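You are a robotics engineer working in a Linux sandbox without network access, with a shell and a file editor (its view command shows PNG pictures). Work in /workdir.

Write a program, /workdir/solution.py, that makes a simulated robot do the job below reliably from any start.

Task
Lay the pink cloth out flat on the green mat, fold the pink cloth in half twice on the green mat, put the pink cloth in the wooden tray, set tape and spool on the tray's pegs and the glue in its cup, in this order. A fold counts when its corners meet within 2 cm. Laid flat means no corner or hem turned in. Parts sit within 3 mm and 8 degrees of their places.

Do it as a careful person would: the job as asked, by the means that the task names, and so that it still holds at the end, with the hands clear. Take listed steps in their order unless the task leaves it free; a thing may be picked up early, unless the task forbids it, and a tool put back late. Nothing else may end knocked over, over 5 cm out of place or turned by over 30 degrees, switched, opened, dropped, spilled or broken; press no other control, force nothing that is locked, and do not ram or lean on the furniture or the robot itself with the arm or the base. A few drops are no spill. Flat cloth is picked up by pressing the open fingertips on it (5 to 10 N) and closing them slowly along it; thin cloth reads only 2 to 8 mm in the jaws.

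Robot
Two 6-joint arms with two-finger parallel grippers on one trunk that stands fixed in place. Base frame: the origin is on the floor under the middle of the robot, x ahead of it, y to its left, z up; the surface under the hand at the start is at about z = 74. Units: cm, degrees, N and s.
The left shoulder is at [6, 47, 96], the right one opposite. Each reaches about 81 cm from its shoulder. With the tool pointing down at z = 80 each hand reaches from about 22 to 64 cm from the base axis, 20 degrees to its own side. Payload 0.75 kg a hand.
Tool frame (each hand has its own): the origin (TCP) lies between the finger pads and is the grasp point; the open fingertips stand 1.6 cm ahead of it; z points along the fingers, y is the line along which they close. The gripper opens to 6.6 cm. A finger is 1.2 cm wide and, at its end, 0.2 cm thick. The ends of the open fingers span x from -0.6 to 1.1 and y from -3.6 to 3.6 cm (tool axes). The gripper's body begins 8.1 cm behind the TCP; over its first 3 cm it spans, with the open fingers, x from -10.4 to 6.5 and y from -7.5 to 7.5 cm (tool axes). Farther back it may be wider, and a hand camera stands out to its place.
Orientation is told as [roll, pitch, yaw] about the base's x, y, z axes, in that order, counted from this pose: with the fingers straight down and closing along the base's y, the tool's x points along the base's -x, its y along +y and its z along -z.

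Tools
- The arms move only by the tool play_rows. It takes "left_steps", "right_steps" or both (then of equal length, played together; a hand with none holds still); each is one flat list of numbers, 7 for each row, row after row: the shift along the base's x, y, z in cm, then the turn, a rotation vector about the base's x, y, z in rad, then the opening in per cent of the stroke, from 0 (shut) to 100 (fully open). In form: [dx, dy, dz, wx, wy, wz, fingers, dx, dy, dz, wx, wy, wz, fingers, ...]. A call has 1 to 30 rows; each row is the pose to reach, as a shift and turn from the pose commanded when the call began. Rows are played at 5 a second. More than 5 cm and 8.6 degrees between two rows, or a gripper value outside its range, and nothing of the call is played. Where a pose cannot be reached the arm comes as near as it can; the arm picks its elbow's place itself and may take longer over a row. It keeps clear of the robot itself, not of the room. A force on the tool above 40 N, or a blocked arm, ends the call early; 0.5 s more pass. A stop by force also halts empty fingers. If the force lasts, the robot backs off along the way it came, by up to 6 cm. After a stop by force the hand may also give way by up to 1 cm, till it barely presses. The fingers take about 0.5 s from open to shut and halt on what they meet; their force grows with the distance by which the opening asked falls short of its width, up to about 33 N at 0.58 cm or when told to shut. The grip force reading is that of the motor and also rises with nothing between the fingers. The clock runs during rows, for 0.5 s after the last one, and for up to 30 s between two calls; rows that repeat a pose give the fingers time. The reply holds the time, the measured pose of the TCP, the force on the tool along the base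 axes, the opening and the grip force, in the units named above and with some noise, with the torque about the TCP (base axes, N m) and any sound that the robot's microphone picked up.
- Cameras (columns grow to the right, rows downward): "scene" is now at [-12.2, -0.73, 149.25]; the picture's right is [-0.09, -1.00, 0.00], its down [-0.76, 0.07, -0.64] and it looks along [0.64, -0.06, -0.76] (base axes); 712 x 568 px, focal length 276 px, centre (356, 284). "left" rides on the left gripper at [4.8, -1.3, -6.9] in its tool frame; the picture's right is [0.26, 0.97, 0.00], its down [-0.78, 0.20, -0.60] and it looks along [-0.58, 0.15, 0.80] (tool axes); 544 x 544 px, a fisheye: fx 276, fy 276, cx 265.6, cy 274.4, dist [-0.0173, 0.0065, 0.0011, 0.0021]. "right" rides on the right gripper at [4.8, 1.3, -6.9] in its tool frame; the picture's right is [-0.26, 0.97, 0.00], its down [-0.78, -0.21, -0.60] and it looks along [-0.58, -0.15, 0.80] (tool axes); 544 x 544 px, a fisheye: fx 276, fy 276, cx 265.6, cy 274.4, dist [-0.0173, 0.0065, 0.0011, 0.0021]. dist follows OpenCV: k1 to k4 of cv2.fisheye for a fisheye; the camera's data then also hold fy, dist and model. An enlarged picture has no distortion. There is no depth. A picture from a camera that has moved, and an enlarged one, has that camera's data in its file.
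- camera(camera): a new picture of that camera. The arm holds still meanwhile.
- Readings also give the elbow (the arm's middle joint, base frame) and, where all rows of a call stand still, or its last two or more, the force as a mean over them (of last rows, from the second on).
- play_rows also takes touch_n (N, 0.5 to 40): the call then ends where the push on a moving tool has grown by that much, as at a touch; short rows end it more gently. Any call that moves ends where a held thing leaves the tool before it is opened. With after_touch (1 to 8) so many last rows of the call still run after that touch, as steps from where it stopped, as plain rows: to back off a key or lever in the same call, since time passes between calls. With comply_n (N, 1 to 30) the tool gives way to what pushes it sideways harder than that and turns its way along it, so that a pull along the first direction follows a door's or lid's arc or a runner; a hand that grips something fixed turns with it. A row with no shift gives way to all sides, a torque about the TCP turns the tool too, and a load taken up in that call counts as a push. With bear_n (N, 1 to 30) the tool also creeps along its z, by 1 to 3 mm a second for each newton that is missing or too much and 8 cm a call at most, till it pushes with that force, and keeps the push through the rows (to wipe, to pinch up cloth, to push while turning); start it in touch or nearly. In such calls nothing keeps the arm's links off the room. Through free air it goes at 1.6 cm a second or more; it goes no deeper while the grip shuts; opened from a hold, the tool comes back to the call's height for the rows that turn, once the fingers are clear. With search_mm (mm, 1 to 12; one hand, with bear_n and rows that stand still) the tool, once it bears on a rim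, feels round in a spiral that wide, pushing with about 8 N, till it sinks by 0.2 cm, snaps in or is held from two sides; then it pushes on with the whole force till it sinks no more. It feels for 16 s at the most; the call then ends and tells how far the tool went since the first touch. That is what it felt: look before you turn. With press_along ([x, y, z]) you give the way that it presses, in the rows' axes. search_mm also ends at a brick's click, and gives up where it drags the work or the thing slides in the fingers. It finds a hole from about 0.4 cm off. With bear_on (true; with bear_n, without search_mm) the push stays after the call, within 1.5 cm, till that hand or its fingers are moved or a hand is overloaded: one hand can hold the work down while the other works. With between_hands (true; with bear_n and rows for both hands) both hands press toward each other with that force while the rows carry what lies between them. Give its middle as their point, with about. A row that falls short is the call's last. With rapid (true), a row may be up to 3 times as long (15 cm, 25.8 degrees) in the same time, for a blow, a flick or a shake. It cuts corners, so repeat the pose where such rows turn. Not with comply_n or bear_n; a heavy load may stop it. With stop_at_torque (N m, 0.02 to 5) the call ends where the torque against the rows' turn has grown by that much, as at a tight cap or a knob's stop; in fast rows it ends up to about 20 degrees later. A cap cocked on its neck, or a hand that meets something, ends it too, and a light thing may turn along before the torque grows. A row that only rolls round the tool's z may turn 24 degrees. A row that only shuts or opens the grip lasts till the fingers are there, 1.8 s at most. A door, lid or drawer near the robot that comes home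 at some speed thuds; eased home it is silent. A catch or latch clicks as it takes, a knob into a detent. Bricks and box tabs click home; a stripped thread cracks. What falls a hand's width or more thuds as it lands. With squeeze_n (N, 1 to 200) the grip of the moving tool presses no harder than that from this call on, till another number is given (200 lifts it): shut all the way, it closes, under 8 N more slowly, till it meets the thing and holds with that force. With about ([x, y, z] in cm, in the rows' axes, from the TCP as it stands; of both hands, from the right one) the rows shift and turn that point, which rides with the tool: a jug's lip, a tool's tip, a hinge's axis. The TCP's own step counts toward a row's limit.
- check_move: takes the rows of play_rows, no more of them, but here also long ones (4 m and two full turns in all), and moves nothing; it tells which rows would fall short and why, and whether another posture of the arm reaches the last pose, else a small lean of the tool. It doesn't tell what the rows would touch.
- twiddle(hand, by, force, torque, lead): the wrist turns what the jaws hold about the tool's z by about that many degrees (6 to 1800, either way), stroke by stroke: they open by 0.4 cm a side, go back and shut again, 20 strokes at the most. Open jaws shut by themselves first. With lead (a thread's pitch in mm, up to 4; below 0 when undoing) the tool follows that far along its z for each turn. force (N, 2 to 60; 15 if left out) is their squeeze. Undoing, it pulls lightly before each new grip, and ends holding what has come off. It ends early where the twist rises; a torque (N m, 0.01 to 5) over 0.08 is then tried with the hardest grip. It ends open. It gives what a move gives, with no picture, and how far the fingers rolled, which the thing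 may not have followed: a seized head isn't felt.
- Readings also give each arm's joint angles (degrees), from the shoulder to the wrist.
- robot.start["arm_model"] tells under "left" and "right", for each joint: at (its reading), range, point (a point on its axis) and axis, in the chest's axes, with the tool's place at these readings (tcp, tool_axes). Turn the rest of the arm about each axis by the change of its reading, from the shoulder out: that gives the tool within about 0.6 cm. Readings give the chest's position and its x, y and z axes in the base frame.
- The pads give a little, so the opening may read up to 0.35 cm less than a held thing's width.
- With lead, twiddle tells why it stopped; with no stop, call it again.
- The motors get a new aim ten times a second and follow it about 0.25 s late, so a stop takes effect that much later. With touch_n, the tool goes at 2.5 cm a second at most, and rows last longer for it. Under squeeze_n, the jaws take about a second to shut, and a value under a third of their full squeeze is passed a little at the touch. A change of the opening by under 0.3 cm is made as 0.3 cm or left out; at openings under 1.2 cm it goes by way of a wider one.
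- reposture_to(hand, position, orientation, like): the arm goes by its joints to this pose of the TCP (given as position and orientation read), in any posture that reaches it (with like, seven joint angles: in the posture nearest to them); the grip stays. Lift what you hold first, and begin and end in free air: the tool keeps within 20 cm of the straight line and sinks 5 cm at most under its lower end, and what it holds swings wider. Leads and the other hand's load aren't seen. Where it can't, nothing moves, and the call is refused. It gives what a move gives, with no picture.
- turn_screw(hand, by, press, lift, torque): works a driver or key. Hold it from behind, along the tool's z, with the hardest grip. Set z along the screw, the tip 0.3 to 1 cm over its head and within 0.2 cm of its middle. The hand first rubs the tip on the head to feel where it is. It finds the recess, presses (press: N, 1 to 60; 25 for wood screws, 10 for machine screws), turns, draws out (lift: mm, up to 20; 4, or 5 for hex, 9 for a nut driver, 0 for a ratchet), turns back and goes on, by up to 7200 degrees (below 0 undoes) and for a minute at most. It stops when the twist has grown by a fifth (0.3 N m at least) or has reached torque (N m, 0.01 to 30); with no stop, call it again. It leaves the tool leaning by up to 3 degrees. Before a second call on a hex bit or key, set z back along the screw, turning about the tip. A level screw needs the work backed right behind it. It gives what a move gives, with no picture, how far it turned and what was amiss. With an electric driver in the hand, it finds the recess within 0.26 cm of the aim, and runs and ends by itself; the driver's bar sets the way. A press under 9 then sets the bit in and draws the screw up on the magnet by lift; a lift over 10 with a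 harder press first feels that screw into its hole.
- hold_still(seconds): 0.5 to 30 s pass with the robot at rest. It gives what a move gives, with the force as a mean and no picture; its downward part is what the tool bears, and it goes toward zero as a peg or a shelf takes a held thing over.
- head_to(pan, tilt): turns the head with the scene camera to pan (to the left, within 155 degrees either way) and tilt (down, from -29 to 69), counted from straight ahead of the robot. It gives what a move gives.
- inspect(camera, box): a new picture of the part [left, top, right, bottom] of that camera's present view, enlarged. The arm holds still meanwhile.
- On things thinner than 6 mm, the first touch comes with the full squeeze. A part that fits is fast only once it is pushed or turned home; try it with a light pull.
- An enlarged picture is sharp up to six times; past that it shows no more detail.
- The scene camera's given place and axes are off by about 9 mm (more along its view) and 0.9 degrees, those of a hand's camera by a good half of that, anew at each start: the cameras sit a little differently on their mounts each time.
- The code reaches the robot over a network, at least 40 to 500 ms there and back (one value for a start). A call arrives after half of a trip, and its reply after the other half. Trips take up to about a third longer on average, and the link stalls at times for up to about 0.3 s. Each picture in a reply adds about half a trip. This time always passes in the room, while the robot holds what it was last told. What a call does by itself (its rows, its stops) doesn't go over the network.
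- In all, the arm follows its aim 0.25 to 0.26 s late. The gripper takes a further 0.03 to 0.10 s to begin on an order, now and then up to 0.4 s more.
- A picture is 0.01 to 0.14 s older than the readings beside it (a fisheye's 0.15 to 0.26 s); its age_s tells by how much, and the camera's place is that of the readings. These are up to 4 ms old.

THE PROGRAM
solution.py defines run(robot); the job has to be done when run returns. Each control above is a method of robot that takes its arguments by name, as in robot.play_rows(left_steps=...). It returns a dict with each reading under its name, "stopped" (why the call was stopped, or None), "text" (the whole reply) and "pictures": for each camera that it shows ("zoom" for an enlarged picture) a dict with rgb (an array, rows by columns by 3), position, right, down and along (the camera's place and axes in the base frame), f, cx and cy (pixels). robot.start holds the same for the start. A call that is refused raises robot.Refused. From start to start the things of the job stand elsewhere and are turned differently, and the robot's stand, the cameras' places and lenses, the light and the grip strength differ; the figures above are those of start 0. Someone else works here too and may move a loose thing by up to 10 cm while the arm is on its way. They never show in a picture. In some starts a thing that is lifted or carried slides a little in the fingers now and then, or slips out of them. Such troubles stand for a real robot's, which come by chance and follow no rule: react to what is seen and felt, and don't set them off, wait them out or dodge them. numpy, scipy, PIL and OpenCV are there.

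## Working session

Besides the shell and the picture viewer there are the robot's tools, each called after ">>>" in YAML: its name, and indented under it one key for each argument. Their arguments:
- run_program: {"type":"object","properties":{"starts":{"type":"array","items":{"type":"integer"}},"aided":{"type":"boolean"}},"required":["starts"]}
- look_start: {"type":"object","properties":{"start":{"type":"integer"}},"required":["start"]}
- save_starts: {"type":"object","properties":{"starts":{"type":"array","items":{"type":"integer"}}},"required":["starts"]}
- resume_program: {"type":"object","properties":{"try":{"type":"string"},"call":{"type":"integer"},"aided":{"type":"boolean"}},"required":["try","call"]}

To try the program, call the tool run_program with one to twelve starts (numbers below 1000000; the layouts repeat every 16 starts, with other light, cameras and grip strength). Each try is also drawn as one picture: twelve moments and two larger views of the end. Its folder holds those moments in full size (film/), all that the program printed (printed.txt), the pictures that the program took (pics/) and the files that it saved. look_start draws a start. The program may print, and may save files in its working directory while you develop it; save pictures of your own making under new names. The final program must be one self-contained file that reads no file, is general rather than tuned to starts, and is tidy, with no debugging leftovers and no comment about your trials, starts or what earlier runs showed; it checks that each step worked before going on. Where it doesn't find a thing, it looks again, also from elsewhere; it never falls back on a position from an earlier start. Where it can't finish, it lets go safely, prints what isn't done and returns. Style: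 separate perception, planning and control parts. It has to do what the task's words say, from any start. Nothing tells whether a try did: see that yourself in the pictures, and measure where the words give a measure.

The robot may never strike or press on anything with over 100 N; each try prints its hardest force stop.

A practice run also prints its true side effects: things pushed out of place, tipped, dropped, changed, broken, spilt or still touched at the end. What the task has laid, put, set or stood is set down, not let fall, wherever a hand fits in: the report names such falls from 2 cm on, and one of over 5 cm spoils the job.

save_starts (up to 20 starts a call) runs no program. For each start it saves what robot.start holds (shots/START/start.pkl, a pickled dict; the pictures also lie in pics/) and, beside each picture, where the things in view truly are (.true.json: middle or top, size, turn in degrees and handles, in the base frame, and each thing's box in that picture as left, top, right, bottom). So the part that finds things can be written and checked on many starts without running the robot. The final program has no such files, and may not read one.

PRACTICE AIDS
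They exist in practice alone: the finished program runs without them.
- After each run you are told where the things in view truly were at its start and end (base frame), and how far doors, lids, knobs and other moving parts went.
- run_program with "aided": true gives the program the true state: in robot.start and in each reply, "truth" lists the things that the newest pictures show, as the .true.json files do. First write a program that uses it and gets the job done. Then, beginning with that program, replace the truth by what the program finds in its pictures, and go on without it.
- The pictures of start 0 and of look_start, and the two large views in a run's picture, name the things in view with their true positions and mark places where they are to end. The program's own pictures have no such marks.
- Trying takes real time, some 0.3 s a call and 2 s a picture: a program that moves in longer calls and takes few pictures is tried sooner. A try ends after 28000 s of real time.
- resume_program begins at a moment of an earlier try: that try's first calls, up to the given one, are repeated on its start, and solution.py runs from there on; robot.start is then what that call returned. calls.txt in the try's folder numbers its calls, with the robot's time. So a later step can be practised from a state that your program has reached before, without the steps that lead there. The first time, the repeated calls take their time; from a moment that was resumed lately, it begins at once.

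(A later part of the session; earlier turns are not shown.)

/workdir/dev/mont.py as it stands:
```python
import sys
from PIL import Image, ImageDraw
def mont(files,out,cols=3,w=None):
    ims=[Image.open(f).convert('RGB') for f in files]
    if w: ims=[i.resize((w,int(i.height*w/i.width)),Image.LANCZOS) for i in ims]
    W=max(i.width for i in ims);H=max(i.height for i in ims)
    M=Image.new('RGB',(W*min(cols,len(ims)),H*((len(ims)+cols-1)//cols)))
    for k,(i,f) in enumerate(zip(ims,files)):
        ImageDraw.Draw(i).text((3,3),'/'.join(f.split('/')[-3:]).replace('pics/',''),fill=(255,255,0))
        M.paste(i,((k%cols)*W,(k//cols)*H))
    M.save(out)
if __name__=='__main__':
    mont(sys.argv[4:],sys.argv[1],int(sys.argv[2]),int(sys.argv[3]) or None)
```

View /tmp/m5.png

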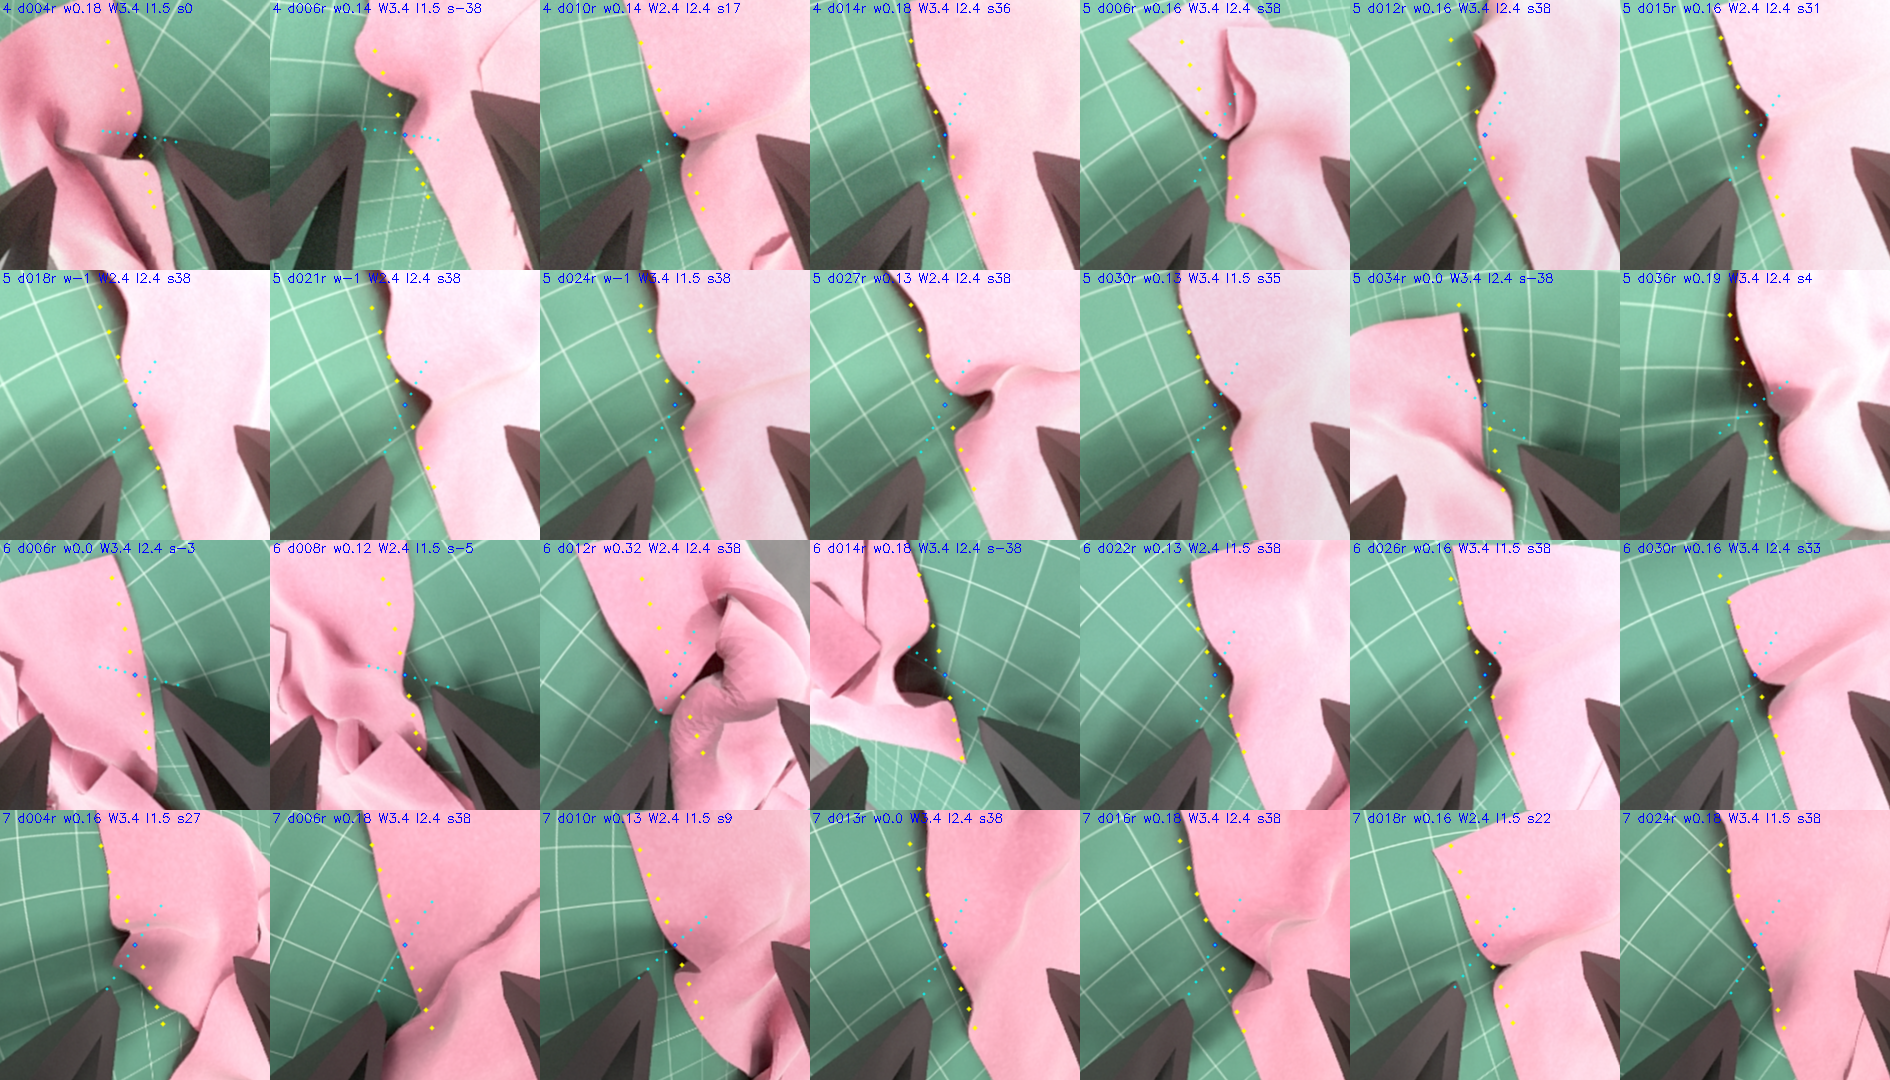

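View /tmp/m.png

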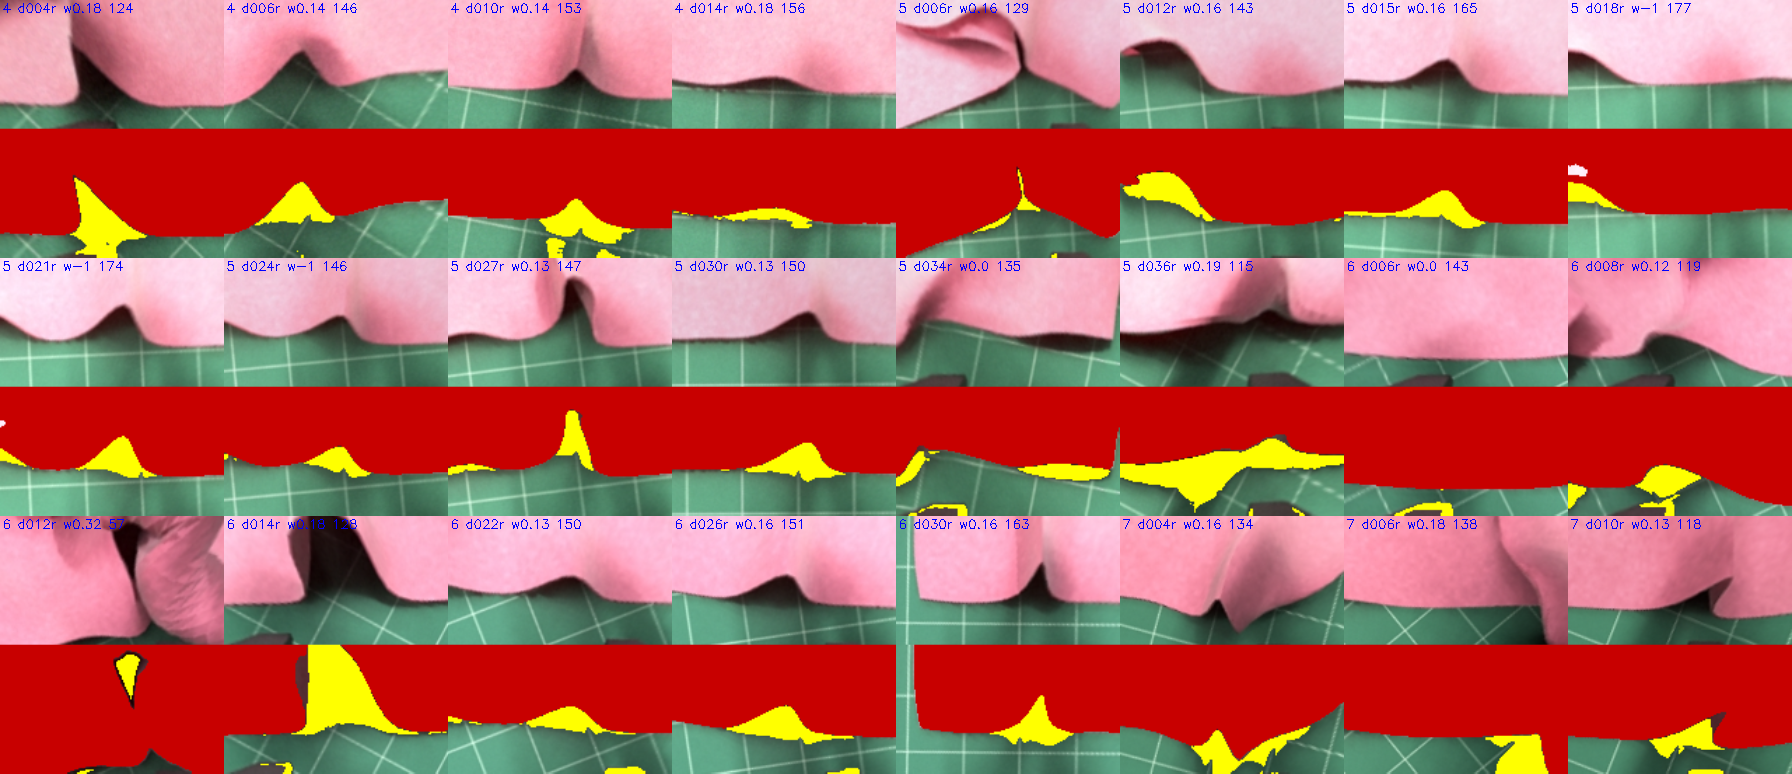

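```bash
cd /workdir; python3 dev/brief.py runs/141_start*; grep -h "STOP" runs/141_start*/log.txt | sed 's/^\[[^]]*\] *//' | sed 's/[0-9.-]\+/N/g' | sort | uniq -c | sort -rn | head; grep -h -m3 "STOP" runs/141_start4/log.txt; cat dev/load.py
```

```text
== runs/141_start0 001:0.26 
  [21 30s] HEAP Lb+ trail 002:0.40 Rb+ find_end 003:0.45 Rb+ 004:0.31 Rb+ 005:0.53 006:0.55 
  [85 222s] END LbRb+ 007:0.93 FLAT=2.11F(29.5) 
  [110 294s] END LbRb+ 008:0.99 FLAT=2.03F(31.9) 
  [134 358s] END <STOP r8 (left hand): changed by as much as w> LbRb+ 009:0.96 FLAT=1.98F(29.4) 
  [159 425s] END LbRb+ 010:0.99 FLAT=1.65F(31.7) 
  [183 493s] END LbRb+ 011:1.00 FLAT=0.50T(33.5) 012:1.00 
  [208 556s] fold_once LbRb+ flip 014:0.58 018:0.50 F1=0.40(1.8) rot 019:0.50 F1=0.70(1.7) LbRb-[0.19,0.0] <folding: a corner is not in the hand> 020:0.49 F1=0.75(1.7) LbRb+ 022:0.39 flip 023:0.26 027:0.29 F2=6.86(10.8) <starting over with the cloth: the cloth does> 028:0.29 <gave up cloth SystemError('time')> 
  [300 752s] PARTS insT <STOP r6 (right hand): changed by as much as > insT <STOP r6 (right hand): changed by as much as > <STOP r3 (right hand): it sank and bears agai> insT end 874s
== runs/141_start1 001:0.29 
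  [21 25s] HEAP Lb+ trail 002:0.35 Rb+ find_end 003:0.51 Rb+ 004:0.36 Rb+ 005:0.31 Rb+ 006:0.50 007:0.51 
  [105 262s] HEAP Lb+ trail 008:0.35 009:0.39 Lb+ trail 010:0.28 Rb-[0.14,0.0] 011:0.30 Rb+ find_end 012:0.32 Rb+ 013:0.81 014:0.83 FLAT=6.55F(17.8) 
  [186 482s] END LbRb+ 015:0.88 FLAT=3.73F(29.7) 
  [211 542s] END LbRb+ 016:0.99 FLAT=0.54T(34.5) 017:0.99 
  [236 603s] fold_once LbRb+ flip 019:0.49 023:0.48 F1=0.55(2.2) rot 024:0.50 F1=0.41(1.9) LbRb+ 026:0.40 flip 027:0.22 031:0.25 F2=1.12(2.8) <starting over with the cloth: the cloth does> 032:0.25 <gave up cloth SystemError('time')> 
  [310 740s] PARTS insT <STOP r4 (right hand): the held thing left th> <setting: r4 (right hand): the held thing lef> <STOP r4 (right hand): changed by as much as > <STOP r3 (right hand): it sank and bears agai> insT <STOP r5 (right hand): changed by as much as > <STOP r3 (right hand): it sank and bears agai> insT end 861s
== runs/141_start12 001:0.26 
  [21 27s] HEAP Lb+ trail 002:0.38 Rb-[0.19,0.0] 003:0.37 Rb+ find_end 004:0.49 Rb+ 005:0.65 006:0.68 FLAT=8.50F(19.0) 
  [84 199s] END LbRb-[0.15,0.0] <spreading: a corner is not in the hand> 007:0.66 FLAT=7.03F(17.9) 
  [102 238s] END LbRb-[0.15,0.0] <spreading: a corner is not in the hand> 008:0.62 FLAT=7.63F(16.5) 
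  [120 277s] END LbRb+ 009:0.79 FLAT=5.67F(24.1) 
  [145 348s] END LbRb+ 010:0.84 FLAT=3.51F(22.3) 
  [170 416s] HEAP Lb-[0.0,1.43] 011:0.85 Rb+ trail 012:0.34 Lb+ find_end 013:0.51 014:0.52 
  [218 537s] END LbRb-[0.0,0.0] <spreading: a corner is not in the hand> 015:0.53 
  [236 576s] END LbRb-[0.15,0.0] <spreading: a corner is not in the hand> 016:0.54 
  [254 615s] END LbRb-[0.15,0.0] <spreading: a corner is not in the hand> 017:0.53 
  [272 655s] HEAP Lb-[0.0,1.4] 018:0.57 Lb+ trail 019:0.33 <STOP r6 (right hand): changed by as much as > Rb+ find_end 020:0.66 021:0.68 FLAT=19.65F(0.0) <gave up cloth SystemError('time')> 
  [321 783s] PARTS <STOP r6 (right hand): changed by as much as > insT insT <STOP r5 (right hand): changed by as much as > <STOP r3 (right hand): it sank and bears agai> insT end 885s
== runs/141_start14 001:0.31 
  [21 29s] HEAP Lb-[0.0,6.55] 002:0.32 Lb+ trail 003:0.40 Rb+ find_end 004:0.53 005:0.55 
  [68 156s] END LpRp+ 006:0.74 FLAT=8.87F(13.8) 
  [80 195s] END LbRb-[0.0,0.18] <spreading: a corner is not in the hand> 007:0.72 FLAT=9.39F(14.1) 
  [98 234s] END LbRb+ 008:0.93 FLAT=2.89F(29.4) 
  [123 306s] END LbRb-[0.16,0.0] <spreading: a corner is not in the hand> 009:0.92 FLAT=2.13F(32.2) 
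  [141 345s] END LbRb-[0.0,0.0] <spreading: a corner is not in the hand> 010:0.92 FLAT=3.09F(30.4) 
  [159 386s] END LbRb+ 011:0.89 FLAT=2.76F(27.7) 
  [182 450s] END LbRb+ 012:0.87 FLAT=2.72F(28.7) 
  [207 513s] END LbRb+ 013:1.00 FLAT=0.65T(34.2) 014:1.00 
  [232 573s] fold_once LbRb-[0.16,0.0] <folding: a corner is not in the hand> 015:0.95 <starting over with the cloth: the cloth does> 016:0.95 FLAT=2.05F(33.4) 
  [252 620s] END LbRb+ 017:0.87 FLAT=4.70F(27.2) 
  [277 686s] END LbRb+ 018:1.00 FLAT=0.64T(34.1) 019:1.00 
  [302 746s] fold_once LbRb+ flip 021:0.51 025:0.51 F1=0.39(1.6) rot 026:0.50 F1=0.68(1.6) LbRb+ 028:0.41 <folding: a layer is not in the hand> 029:0.50 F1=0.38(1.3) rot 030:0.50 F1=0.34(1.2) <STOP r3 (left hand): passed its limit at 40 > <folding: r3 (left hand): passed its limit at> 031:0.47 F1=0.90(1.4) LbRb+ 033:0.40 <folding: a layer is not in the hand> 034:0.47 F1=0.69(1.4) rot 035:0.48 F1=0.55(1.1) LbRb-[0.22,0.0] <folding: a corner is not in the hand> <starting over with the cloth: the cloth coul> 036:0.49 <gave up cloth SystemError('time')> end 1025s
== runs/141_start15 001:0.25 
  [21 31s] HEAP Lb+ trail 002:0.35 Rb+ find_end 003:0.40 Lb+ 004:0.29 Rb-[0.14,0.0] 005:0.31 <spreading: the hand found no hold> 006:0.32 
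  [85 216s] HEAP Lb+ trail 007:0.34 Rb+ find_end 008:0.29 <spreading: the hand found no hold> 009:0.30 
  [118 310s] HEAP Lb-[0.0,6.23] 010:0.30 Rb+ trail 011:0.27 012:0.30 Rb+ trail 013:0.33 Lb+ find_end 014:0.34 Lb+ 015:0.57 Rb+ 016:0.39 Lb+ 017:0.80 018:0.81 FLAT=7.51F(21.7) 
  [234 652s] END LpRp+ 019:0.73 FLAT=7.01F(15.2) 
  [245 686s] END LbRb+ 020:0.95 FLAT=1.68F(32.8) <gave up cloth SystemError('time')> 
  [271 754s] PARTS insT insT <STOP r6 (right hand): changed by as much as > insT end 866s
== runs/141_start2 001:0.32 
  [21 28s] HEAP Lb+ trail 002:0.32 Rb+ find_end 003:0.51 Lb+ 004:0.72 005:0.73 FLAT=11.82F(0.0) 
  [69 159s] END LbRb+ 006:0.82 FLAT=5.59F(26.9) 
  [96 248s] END <STOP r8 (left hand): changed by as much as w> LbRb+ 007:0.98 FLAT=0.61T(34.1) 008:0.98 
  [122 315s] fold_once LbRb+ flip 010:0.54 014:0.50 F1=0.47(1.9) rot 015:0.50 F1=0.40(1.7) LbRb+ 017:0.42 flip 018:0.24 022:0.24 F2=2.06(1.9) <starting over with the cloth: the cloth does> 023:0.24 
  [195 455s] HEAP Lb+ trail 024:0.31 Rb+ find_end 025:0.38 Lb+ 026:0.42 Rb+ 027:0.58 Lb+ 028:0.43 029:0.48 
  [275 670s] END LpRp+ 030:0.32 <gave up cloth SystemError('time')> 
  [288 712s] PARTS insT insT <STOP r5 (right hand): changed by as much as > <STOP r3 (right hand): it sank and bears agai> insT end 813s
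== runs/141_start3 001:0.24 
  [21 30s] HEAP Lb-[0.0,6.56] 002:0.23 Lb+ trail 003:0.28 Rb+ find_end 004:0.46 Rb+ 005:0.59 006:0.61 FLAT=17.79F(0.0) 
  [86 224s] END LpRp-[0.0,0.24] <spreading: a corner is not in the hand> 007:0.62 FLAT=18.24F(0.0) 
  [94 250s] HEAP Lb-[0.0,6.18] 008:0.62 Lb+ trail 009:0.24 010:0.26 Lb+ trail 011:0.22 012:0.25 Rb+ trail 013:0.34 Lb+ find_end 014:0.38 Rb-[0.2,0.0] 015:0.40 Rb-[0.2,0.0] 016:0.40 Rb-[0.2,0.0] 017:0.40 <spreading: the hand found no hold> 018:0.40 
  [218 590s] HEAP Rb+ trail 019:0.34 Lb+ find_end 020:0.63 021:0.66 FLAT=14.76F(17.0) 
  [250 685s] END LbRb+ 022:0.91 FLAT=1.80F(30.0) <gave up cloth SystemError('time')> 
  [275 755s] PARTS <STOP r6 (right hand): changed by as much as > <STOP r3 (right hand): it sank and bears agai> insT <STOP r5 (right hand): changed by as much as > <STOP r3 (right hand): it sank and bears agai> insT insT end 869s
== runs/141_start4 001:0.30 
  [21 24s] HEAP Lb+ trail 002:0.39 Rb+ find_end 003:0.50 Lb+ 004:0.71 Rb+ 005:0.51 Rb-[0.18,0.0] 006:0.49 Rp-[0.18,0.0] 007:0.50 Rb+ 008:0.62 009:0.63 FLAT=7.43F(17.5) 
  [122 308s] END <SHORT left [40.09 -6.99 74.91] [40.3  -5.41 > <SHORT right [63.15 -5.05 75.07] [61.72 -5.62> LpRp-[0.0,0.0] <spreading: a corner is not in the hand> 010:0.63 FLAT=7.42F(17.5) 
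  [130 327s] END <STOP r19 (left hand): the arm was blocked (a> <spreading: r19 (left hand): the arm was bloc> 011:0.63 FLAT=7.44F(17.5) 
  [134 337s] END <SHORT left [40.19 -6.97 74.91] [39.44 -5.57 > <SHORT right [63.14 -4.87 75.07] [62.3  -5.97> LpRp-[0.0,0.0] <spreading: a corner is not in the hand> 012:0.63 FLAT=7.42F(17.5) 
  [142 355s] END <SHORT left [40.1  -7.02 74.91] [39.73 -5.56 > <SHORT right [63.15 -5.05 75.07] [62.24 -5.76> LpRp-[0.0,0.0] <spreading: a corner is not in the hand> 013:0.63 FLAT=7.44F(17.5) 
  [150 373s] HEAP Rb-[6.16,0.0] 014:0.58 Lb+ trail 015:0.30 Rb+ trail 016:0.33 Lb+ trail 017:0.32 Rb-[0.22,0.0] 018:0.31 Rb-[0.22,0.0] 019:0.30 Rb-[0.22,0.0] 020:0.30 <spreading: the hand found no hold> 021:0.32 
  [255 644s] HEAP Rb-[6.16,0.0] 022:0.33 Rb+ trail 023:0.26 Lb+ find_end 024:0.28 Lp+ 025:0.28 Lb-[0.0,0.18] 026:0.29 Lb+ 027:0.43 Lb+ <spreading: the hands hold the cloth too clos> 028:0.57 <gave up cloth SystemError('time')> end 918s
== runs/141_start5 001:0.31 
  [21 29s] HEAP Lb+ trail 002:0.44 <spreading: the cloth has slipped out> 003:0.45 
  [39 78s] HEAP Rb+ trail 004:0.35 Lb-[0.0,0.16] 005:0.34 Lb+ find_end 006:0.50 Lb+ 007:0.35 Lb+ 008:0.35 Lb+ 009:0.54 010:0.56 
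  [133 343s] HEAP Lb+ trail 011:0.41 Rb+ find_end 012:0.49 Rb+ 013:0.71 014:0.74 FLAT=5.63F(21.4) 
  [181 480s] END LbRb-[0.19,0.0] <spreading: a corner is not in the hand> 015:0.74 FLAT=6.69F(21.0) 
  [199 520s] END LbRb+ 016:0.85 FLAT=3.60F(27.1) 
  [224 585s] END LbRb+ 017:0.88 FLAT=3.28F(27.5) 
  [249 651s] END LbRb-[0.19,0.0] <spreading: a corner is not in the hand> 018:0.87 FLAT=3.63F(27.2) 
  [267 692s] END LbRb+ 019:0.83 FLAT=4.69F(24.5) <gave up cloth SystemError('time')> 
  [293 757s] PARTS insT <STOP r5 (right hand): changed by as much as > <STOP r3 (right hand): it sank and bears agai> insT <STOP r6 (right hand): changed by as much as > <STOP r3 (right hand): it sank and bears agai> insT end 867s
== runs/141_start6 001:0.28 
  [21 29s] HEAP Lb+ trail 002:0.40 Rb-[0.23,0.0] 003:0.39 Rb+ find_end 004:0.47 Lb+ 005:0.80 006:0.82 FLAT=5.55F(21.5) 
  [84 210s] END LbRb+ 007:0.90 FLAT=2.98F(28.6) 
  [108 273s] END <STOP r9 (left hand): changed by as much as w> LbRb-[0.0,0.16] <spreading: a corner is not in the hand> 008:0.88 FLAT=2.85F(30.2) 
  [127 316s] END LbRb+ 009:0.82 FLAT=4.84F(21.4) 
  [152 380s] END LbRb+ 010:0.99 FLAT=0.61T(33.0) 011:0.99 
  [177 441s] fold_once LbRb+ flip 013:0.48 017:0.49 F1=0.87(1.9) rot 018:0.49 F1=0.50(2.0) LbRb+ 020:0.40 flip 021:0.23 025:0.25 F2=0.63(1.3) 026:0.25 027:[[52.2, <STOWED False gap 1.3 [[-0.5, 0.2, 0.5], [0.3> 
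  [251 580s] take_packet Rp+ draw_in 028:0.16 029:0.25 030:0.25 <STOWED True gap 1.6 [[-0.4, -0.7, 0.4], [0.6> 
  [269 617s] PARTS insT insT <STOP r5 (right hand): changed by as much as > insT end 734s
== runs/141_start7 001:0.22 
  [21 28s] HEAP Lb+ trail 002:0.33 Rb+ find_end 003:0.44 Lb+ 004:0.92 005:0.98 FLAT=0.72T(34.6) 
  [70 170s] END LbRb+ 006:0.98 FLAT=0.53T(33.6) 007:0.98 
  [95 234s] fold_once LbRb+ flip 009:0.53 013:0.49 F1=0.56(1.5) rot 014:0.50 F1=0.68(1.6) LbRb+ 016:0.41 flip 017:0.24 021:0.24 F2=0.61(2.2) 022:0.24 023:[[52.5, <STOWED False gap 2.2 [[-0.1, -0.2, 0.5], [0.> 
  [169 372s] take_packet Rp+ draw_in 024:0.17 025:0.26 026:0.25 <STOWED False gap 2.7 [[-1.0, -0.8, -0.2], [1> 
  [186 413s] take_packet <stowing: the packet's corner is not free> 027:0.18 028:0.26 029:0.25 <STOWED False gap 2.7 [[-1.0, -0.8, -0.2], [1> 
  [191 417s] take_packet <stowing: the packet's corner is not free> 030:0.18 031:0.26 032:0.25 <STOWED False gap 2.7 [[-1.0, -0.8, -0.2], [1> 
  [196 420s] take_packet <stowing: the packet's corner is not free> 033:0.17 034:0.26 035:0.25 <STOWED False gap 2.7 [[-1.0, -0.8, -0.2], [1> 
  [201 423s] take_packet <stowing: the packet's corner is not free> 036:0.18 037:0.26 fetch Rp+ <starting over with the cloth: the cloth does> 038:0.18 
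  [215 453s] HEAP Rb+ trail 039:0.31 Lb+ find_end 040:0.29 Rb+ 041:0.70 042:0.74 FLAT=6.08F(18.7) 
  [263 590s] END LbRb+ 043:0.83 FLAT=4.28F(23.3) 
  [288 660s] END LbRb+ 044:0.88 FLAT=4.33F(27.5) <gave up cloth SystemError('time')> 
  [315 733s] PARTS <STOP r6 (right hand): changed by as much as > <STOP r3 (right hand): it sank and bears agai> insT <STOP r5 (right hand): changed by as much as > <STOP r3 (right hand): it sank and bears agai> insT <STOP r6 (right hand): changed by as much as > <STOP r3 (right hand): it sank and bears agai> insT end 842s
== runs/141_start9 001:0.30 
  [21 27s] HEAP Lb+ trail 002:0.28 Rb-[0.28,0.0] 003:0.28 Rb+ find_end <spreading: the cloth has slipped out> 004:0.32 
  [65 150s] HEAP Rb+ trail 005:0.40 <STOP r9 (left hand): changed by as much as w> Lb+ find_end 006:0.62 Lb-[0.0,0.15] 007:0.64 Lp+ 008:0.69 009:0.72 FLAT=10.02F(11.3) 
  [122 301s] END LbRb+ 010:0.99 FLAT=0.78T(33.5) 
  [146 366s] END LbRb+ 011:0.98 FLAT=0.62T(34.6) 012:0.99 
  [171 428s] fold_once LbRb+ flip 014:0.55 018:0.50 F1=0.52(2.5) rot 019:0.50 F1=0.63(2.4) LbRb+ 021:0.40 flip 022:0.24 026:0.23 F2=0.85(1.8) 027:0.23 028:[[55.1, <STOWED False gap 1.8 [[0.8, -0.3, 0.1], [-0.> 
  [245 563s] take_packet Rp+ draw_in 029:0.20 030:0.25 031:0.25 <STOWED True gap 2.5 [[0.6, 0.2, 0.3], [0.0, > 
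  [263 600s] PARTS insT <STOP r5 (right hand): changed by as much as > insT <STOP r6 (right hand): changed by as much as > <STOP r3 (right hand): it sank and bears agai> insT end 714s
     19 STOP stopped in row N (right hand): the force on the tool changed by as much as was asked; the commanded pose now lies on the row's line, as far along as the tool got
     13 STOP stopped in row N (right hand): it sank and bears again, or is held from two sides; the commanded pose is now the measured one
      4 STOP stopped in row N (left hand): the force on the tool changed by as much as was asked; the commanded pose now lies on the row's line, as far along as the tool got
      1 STOP stopped in row N (right hand): the held thing left the tool; the commanded pose is now the measured one
      1 STOP stopped in row N (left hand): the force on the tool passed its limit at N N (the readings are from after the stop); the commanded pose is now the measured one
      1 STOP stopped in row N (left hand): the arm was blocked (arm near the other arm); the commanded pose is now the measured one
[131 332s]    STOP stopped in row 19 (left hand): the arm was blocked (arm near the other arm); the commanded pose is now the measured one
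import glob,json,pickle,cv2,numpy as np
exec(''.join(open(f).read() for f in sorted(glob.glob('/workdir/src/*.py'))))
np.set_printoptions(precision=2,suppress=True,linewidth=200)
def pic(path):
    d=json.load(open(path[:-4]+'.json')); d['rgb']=cv2.imread(path)[...,::-1]; return d
def save(path,rgb): cv2.imwrite(path,np.ascontiguousarray(rgb[...,::-1]))
def state(folder):
    d=pickle.load(open(folder+'/state.pkl','rb')); arms={}
    for s in SIDES: arms[s]=Arm.__new__(Arm); arms[s].__dict__.update(d['arms'][s])
    sc=View.__new__(View); sc.__dict__.update(d['scene'])
    return arms,Frame(*d['mat']),sc,d['shift']
```

```bash
cd /workdir; grep -v "  look \|mouth\|vary\|atcorner\|slid" runs/141_start4/log.txt | cut -c1-260 | sed -n 1,90p
```

```text
[20 24s] SURVEY Frame(origin=array([ 50.21, -41.72]), yaw=np.float64(-0.14660691477897456)) [('tape', array([-8.63,  1.17]), ([25.0, -32.5, 74.8], 0)), ('spool', array([-10.31,   2.  ]), ([23.3, -39.9, 76.0], 0)), ('glue', array([-9.07, -0.54]), ([24.5, -50.5,
[20 24s] calibrated Frame(origin=array([43.14, -4.96]), yaw=0.0) [-0.86  0.04] [5, 5] {'left': 0.0, 'right': 0.0}
[21 24s] STAGE find_diagonal [6.59, 6.59]
[32 56s]   take [('left', 'B-45/165', array([38.74, 26.35]), 256, 0, 0.5)] -> True [0.22, 6.59]
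[32 56s] STAGE trail [0.22, 6.59]
[46 96s]   take [('right', 'B+45/-7', array([ 37.36, -10.39]), 83, 0, 0.3)] -> True [0.18, 0.18]
[46 96s] STAGE find_end [0.18, 0.18]
[47 101s]    stretched 40.0 -> 40.0
[61 139s]   take [('left', 'B+45/-104', array([47.38,  3.46]), -14, 6, 7.1)] -> True [0.18, 0.14]
[63 147s]    stretched 27.4 -> 27.5
[66 154s]    hems [(5, 7.0), (5, 7.8), (6, 12.2), (6, 12.2)]
[77 184s]   take [('right', 'B+45/2', array([ 45.57, -12.25]), 93, 0, 9.5)] -> True [0.18, 0.25]
[79 192s]    stretched 33.1 -> 33.3
[82 200s]    hems [(3, 5.5), (-137, 6.7), (0, 10.0), (-5, 10.7)]
[93 226s]   take [('right', 'B+36/-51', array([45.69,  2.16]), 38, 16, 3.5)] -> False [0.18, 0.0]
[101 252s]   take [('right', 'P', array([48.64,  0.12]), 32, 16, 8.0)] -> False [0.18, 0.0]
[114 288s]   take [('right', 'B+36/-60', array([46.13,  3.45]), 30, 20, 4.6)] -> True [0.18, 0.22]
[116 295s]    stretched 22.1 -> 21.7
[122 308s]   flat? False flaw 7.43 cover 0.629 sides [31.27 27.25 27.09 27.36] diag [41.82 37.9 ] dents [0.46 0.64 0.42 1.36] cham [1.65 2.45 1.65 0.07] ext 24.7 mid [51.71 -0.59] TRUE open 0.61 sides [17.5 22.7 20.  23.4] z [0.8 0.  2.1 0.1] err [[6.1, 3.8], 
[122 308s]    hems [(94, 8.5), (-86, 8.7), (93, 10.6), (-177, 11.6)]
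[122 308s] STAGE lay_from_end [6.19, 6.23]
[125 314s]      SHORT left [40.09 -6.99 74.91] [40.3  -5.41 82.97] [62.3, 54.2, 0.0, 46.7, -19.3, 62.7, 52.1]
[125 314s]      SHORT right [63.15 -5.05 75.07] [61.72 -5.62 82.83] [39.9, 56.6, 0.0, 48.6, -21.6, 38.7, 25.2]
[127 320s]   take [('left', 'P', array([40.09, -6.99]), -16, 22, 1.5), ('right', 'P', array([63.15, -5.05]), -339, 42, 2.5)] -> False [0.0, 0.0]
[127 320s] spreading: a corner is not in the hand
[130 327s]   flat? False flaw 7.42 cover 0.629 sides [31.16 27.32 27.05 27.13] diag [41.57 37.95] dents [0.32 0.61 0.43 1.3 ] cham [1.49 2.51 1.61 0.07] ext 24.7 mid [51.66 -0.64] TRUE open 0.61 sides [17.5 22.7 20.  23.4] z [0.8 0.  2.1 0.1] err [[6.0, 3.6], 
[130 327s]    hems [(-86, 8.7), (94, 8.8), (93, 10.7), (-178, 11.8)]
[130 327s] STAGE lay_from_end [6.16, 6.19]
[131 332s]    STOP stopped in row 19 (left hand): the arm was blocked (arm near the other arm); the commanded pose is now the measured one
[131 332s] spreading: stopped in row 19 (left hand): the arm was blocked (arm near the other arm); the commanded pose is now the measured one
[134 337s]   flat? False flaw 7.44 cover 0.628 sides [31.29 27.22 27.12 27.45] diag [41.85 37.95] dents [0.48 0.59 0.41 1.37] cham [1.65 2.44 1.63 0.12] ext 24.6 mid [51.72 -0.58] TRUE open 0.61 sides [17.5 22.7 20.  23.4] z [0.8 0.  2.1 0.1] err [[6.1, 3.8], 
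[134 337s]    hems [(94, 8.6), (-86, 9.0), (93, 10.6), (-177, 11.6)]
[134 337s] STAGE lay_from_end [6.16, 6.19]
[137 343s]      SHORT left [40.19 -6.97 74.91] [39.44 -5.57 82.26] [63.0, 54.1, 0.0, 48.0, -19.0, 62.0, 52.5]
[137 343s]      SHORT right [63.14 -4.87 75.07] [62.3  -5.97 82.23] [39.2, 57.5, 0.0, 48.1, -21.0, 37.8, 24.0]
[139 349s]   take [('left', 'P', array([40.19, -6.97]), -16, 22, 1.5), ('right', 'P', array([63.14, -4.87]), -339, 42, 2.5)] -> False [0.0, 0.0]
[139 349s] spreading: a corner is not in the hand
[142 355s]   flat? False flaw 7.42 cover 0.629 sides [31.28 27.29 27.07 27.34] diag [41.82 37.9 ] dents [0.45 0.6  0.44 1.35] cham [1.64 2.46 1.71 0.06] ext 24.6 mid [51.7 -0.6] TRUE open 0.61 sides [17.5 22.7 20.  23.4] z [0.8 0.  2.1 0.1] err [[6.1, 3.8], [-
[142 355s]    hems [(94, 8.4), (-86, 8.7), (93, 10.5), (-176, 11.7)]
[142 355s] STAGE lay_from_end [6.16, 6.19]
[145 361s]      SHORT left [40.1  -7.02 74.91] [39.73 -5.56 82.08] [62.9, 54.8, 0.0, 47.2, -19.4, 62.2, 52.9]
[145 361s]      SHORT right [63.15 -5.05 75.07] [62.24 -5.76 82.23] [39.5, 57.8, 0.0, 47.5, -21.5, 38.1, 25.0]
[147 367s]   take [('left', 'P', array([40.1 , -7.02]), -16, 22, 1.5), ('right', 'P', array([63.15, -5.05]), -339, 42, 2.5)] -> False [0.0, 0.0]
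[147 367s] spreading: a corner is not in the hand
[150 373s]   flat? False flaw 7.44 cover 0.628 sides [31.14 27.32 27.08 27.12] diag [41.55 37.98] dents [0.31 0.57 0.44 1.28] cham [1.36 2.45 1.65 0.12] ext 24.7 mid [51.67 -0.65] TRUE open 0.61 sides [17.5 22.7 20.  23.4] z [0.8 0.  2.1 0.1] err [[6.0, 3.5], 
[150 373s] STAGE find_diagonal [6.16, 6.19]
[161 399s]   take [('right', 'B+45/-10', array([ 59.12, -11.13]), 79, 28, 1.5)] -> False [6.16, 0.0]
[176 439s]   take [('left', 'B-45/4', array([45.9 ,  9.64]), -85, 0, 2.3)] -> True [0.22, 1.4]
[176 439s] STAGE trail [0.22, 1.4]
[189 474s]   take [('right', 'B+36/-80', array([51.24, -4.9 ]), 10, 14, 3.1)] -> True [0.22, 0.22]
[191 479s] STAGE trail [6.19, 0.22]
[205 522s]   take [('left', 'B-45/-22', array([43.86,  5.99]), -112, 0, 1.2)] -> True [0.25, 0.22]
[207 527s] STAGE trail [0.25, 6.19]
[220 563s]   take [('right', 'B+45/28', array([ 48.91, -12.54]), 118, 0, 2.5)] -> False [0.22, 0.0]
[234 597s]   take [('right', 'B+45/26', array([ 48.13, -12.31]), 116, 0, 2.9)] -> False [0.22, 0.0]
[248 630s]   take [('right', 'B+45/37', array([ 48.8 , -10.79]), 128, 0, 4.4)] -> False [0.22, 0.0]
[252 638s] spreading: the hand found no hold
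[255 644s] STAGE find_diagonal [6.16, 6.23]
[266 669s]   take [('right', 'B-45/47', array([43.6 , -8.56]), -42, 0, 0.3)] -> False [6.16, 0.0]
[281 704s]   take [('right', 'B+45/19', array([ 47.16, -12.58]), 110, 0, 1.3)] -> True [6.16, 0.18]
[281 704s] STAGE trail [6.16, 0.18]
[294 741s]   take [('left', 'B-45/12', array([43.32,  2.41]), -78, 2, 1.1)] -> True [0.32, 0.18]
[294 741s] STAGE find_end [0.32, 0.18]
[296 749s]    stretched 30.1 -> 29.5
[304 776s]   take [('left', 'P', array([61.54, 15.78]), 25, 32, 27.5)] -> True [0.32, 0.18]
[306 783s]    stretched 31.2 -> 30.9
[320 816s]   take [('left', 'B-36/85', array([61.25, 10.17]), -4, 28, 12.2)] -> False [0.0, 0.18]
[334 855s]   take [('left', 'B-36/87', array([58.6 , 10.87]), -3, 20, 14.6)] -> True [0.25, 0.18]
[336 862s]    stretched 29.7 -> 30.4
[350 896s]   take [('left', 'B-36/69', array([51.96, -0.82]), -21, 26, 6.0)] -> True [0.14, 0.18]
[352 904s]    stretched 17.1 -> 17.1
[354 911s] spreading: the hands hold the cloth too close together
[357 917s] gave up cloth SystemError('time')
[358 918s] real time 1966
```

```bash
cd /workdir; f() { s=$1; shift; for n in "$@"; do echo runs/141_start$s/d${n}_scene.jpg; done; }; python3 dev/mont.py /tmp/m.png 7 270 $(f 0 006 007 008 009 010 011; f 15 019; f 12 008 009 010; f 5 015 016 017 019; f 14 007 008 010 011 012 016 017; f 6 006 007 008 009; f 7 042 043 044; f 1 014 015; f 2 005 006; f 3 021 022; f 15 020)
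```

```text
(no output)
```

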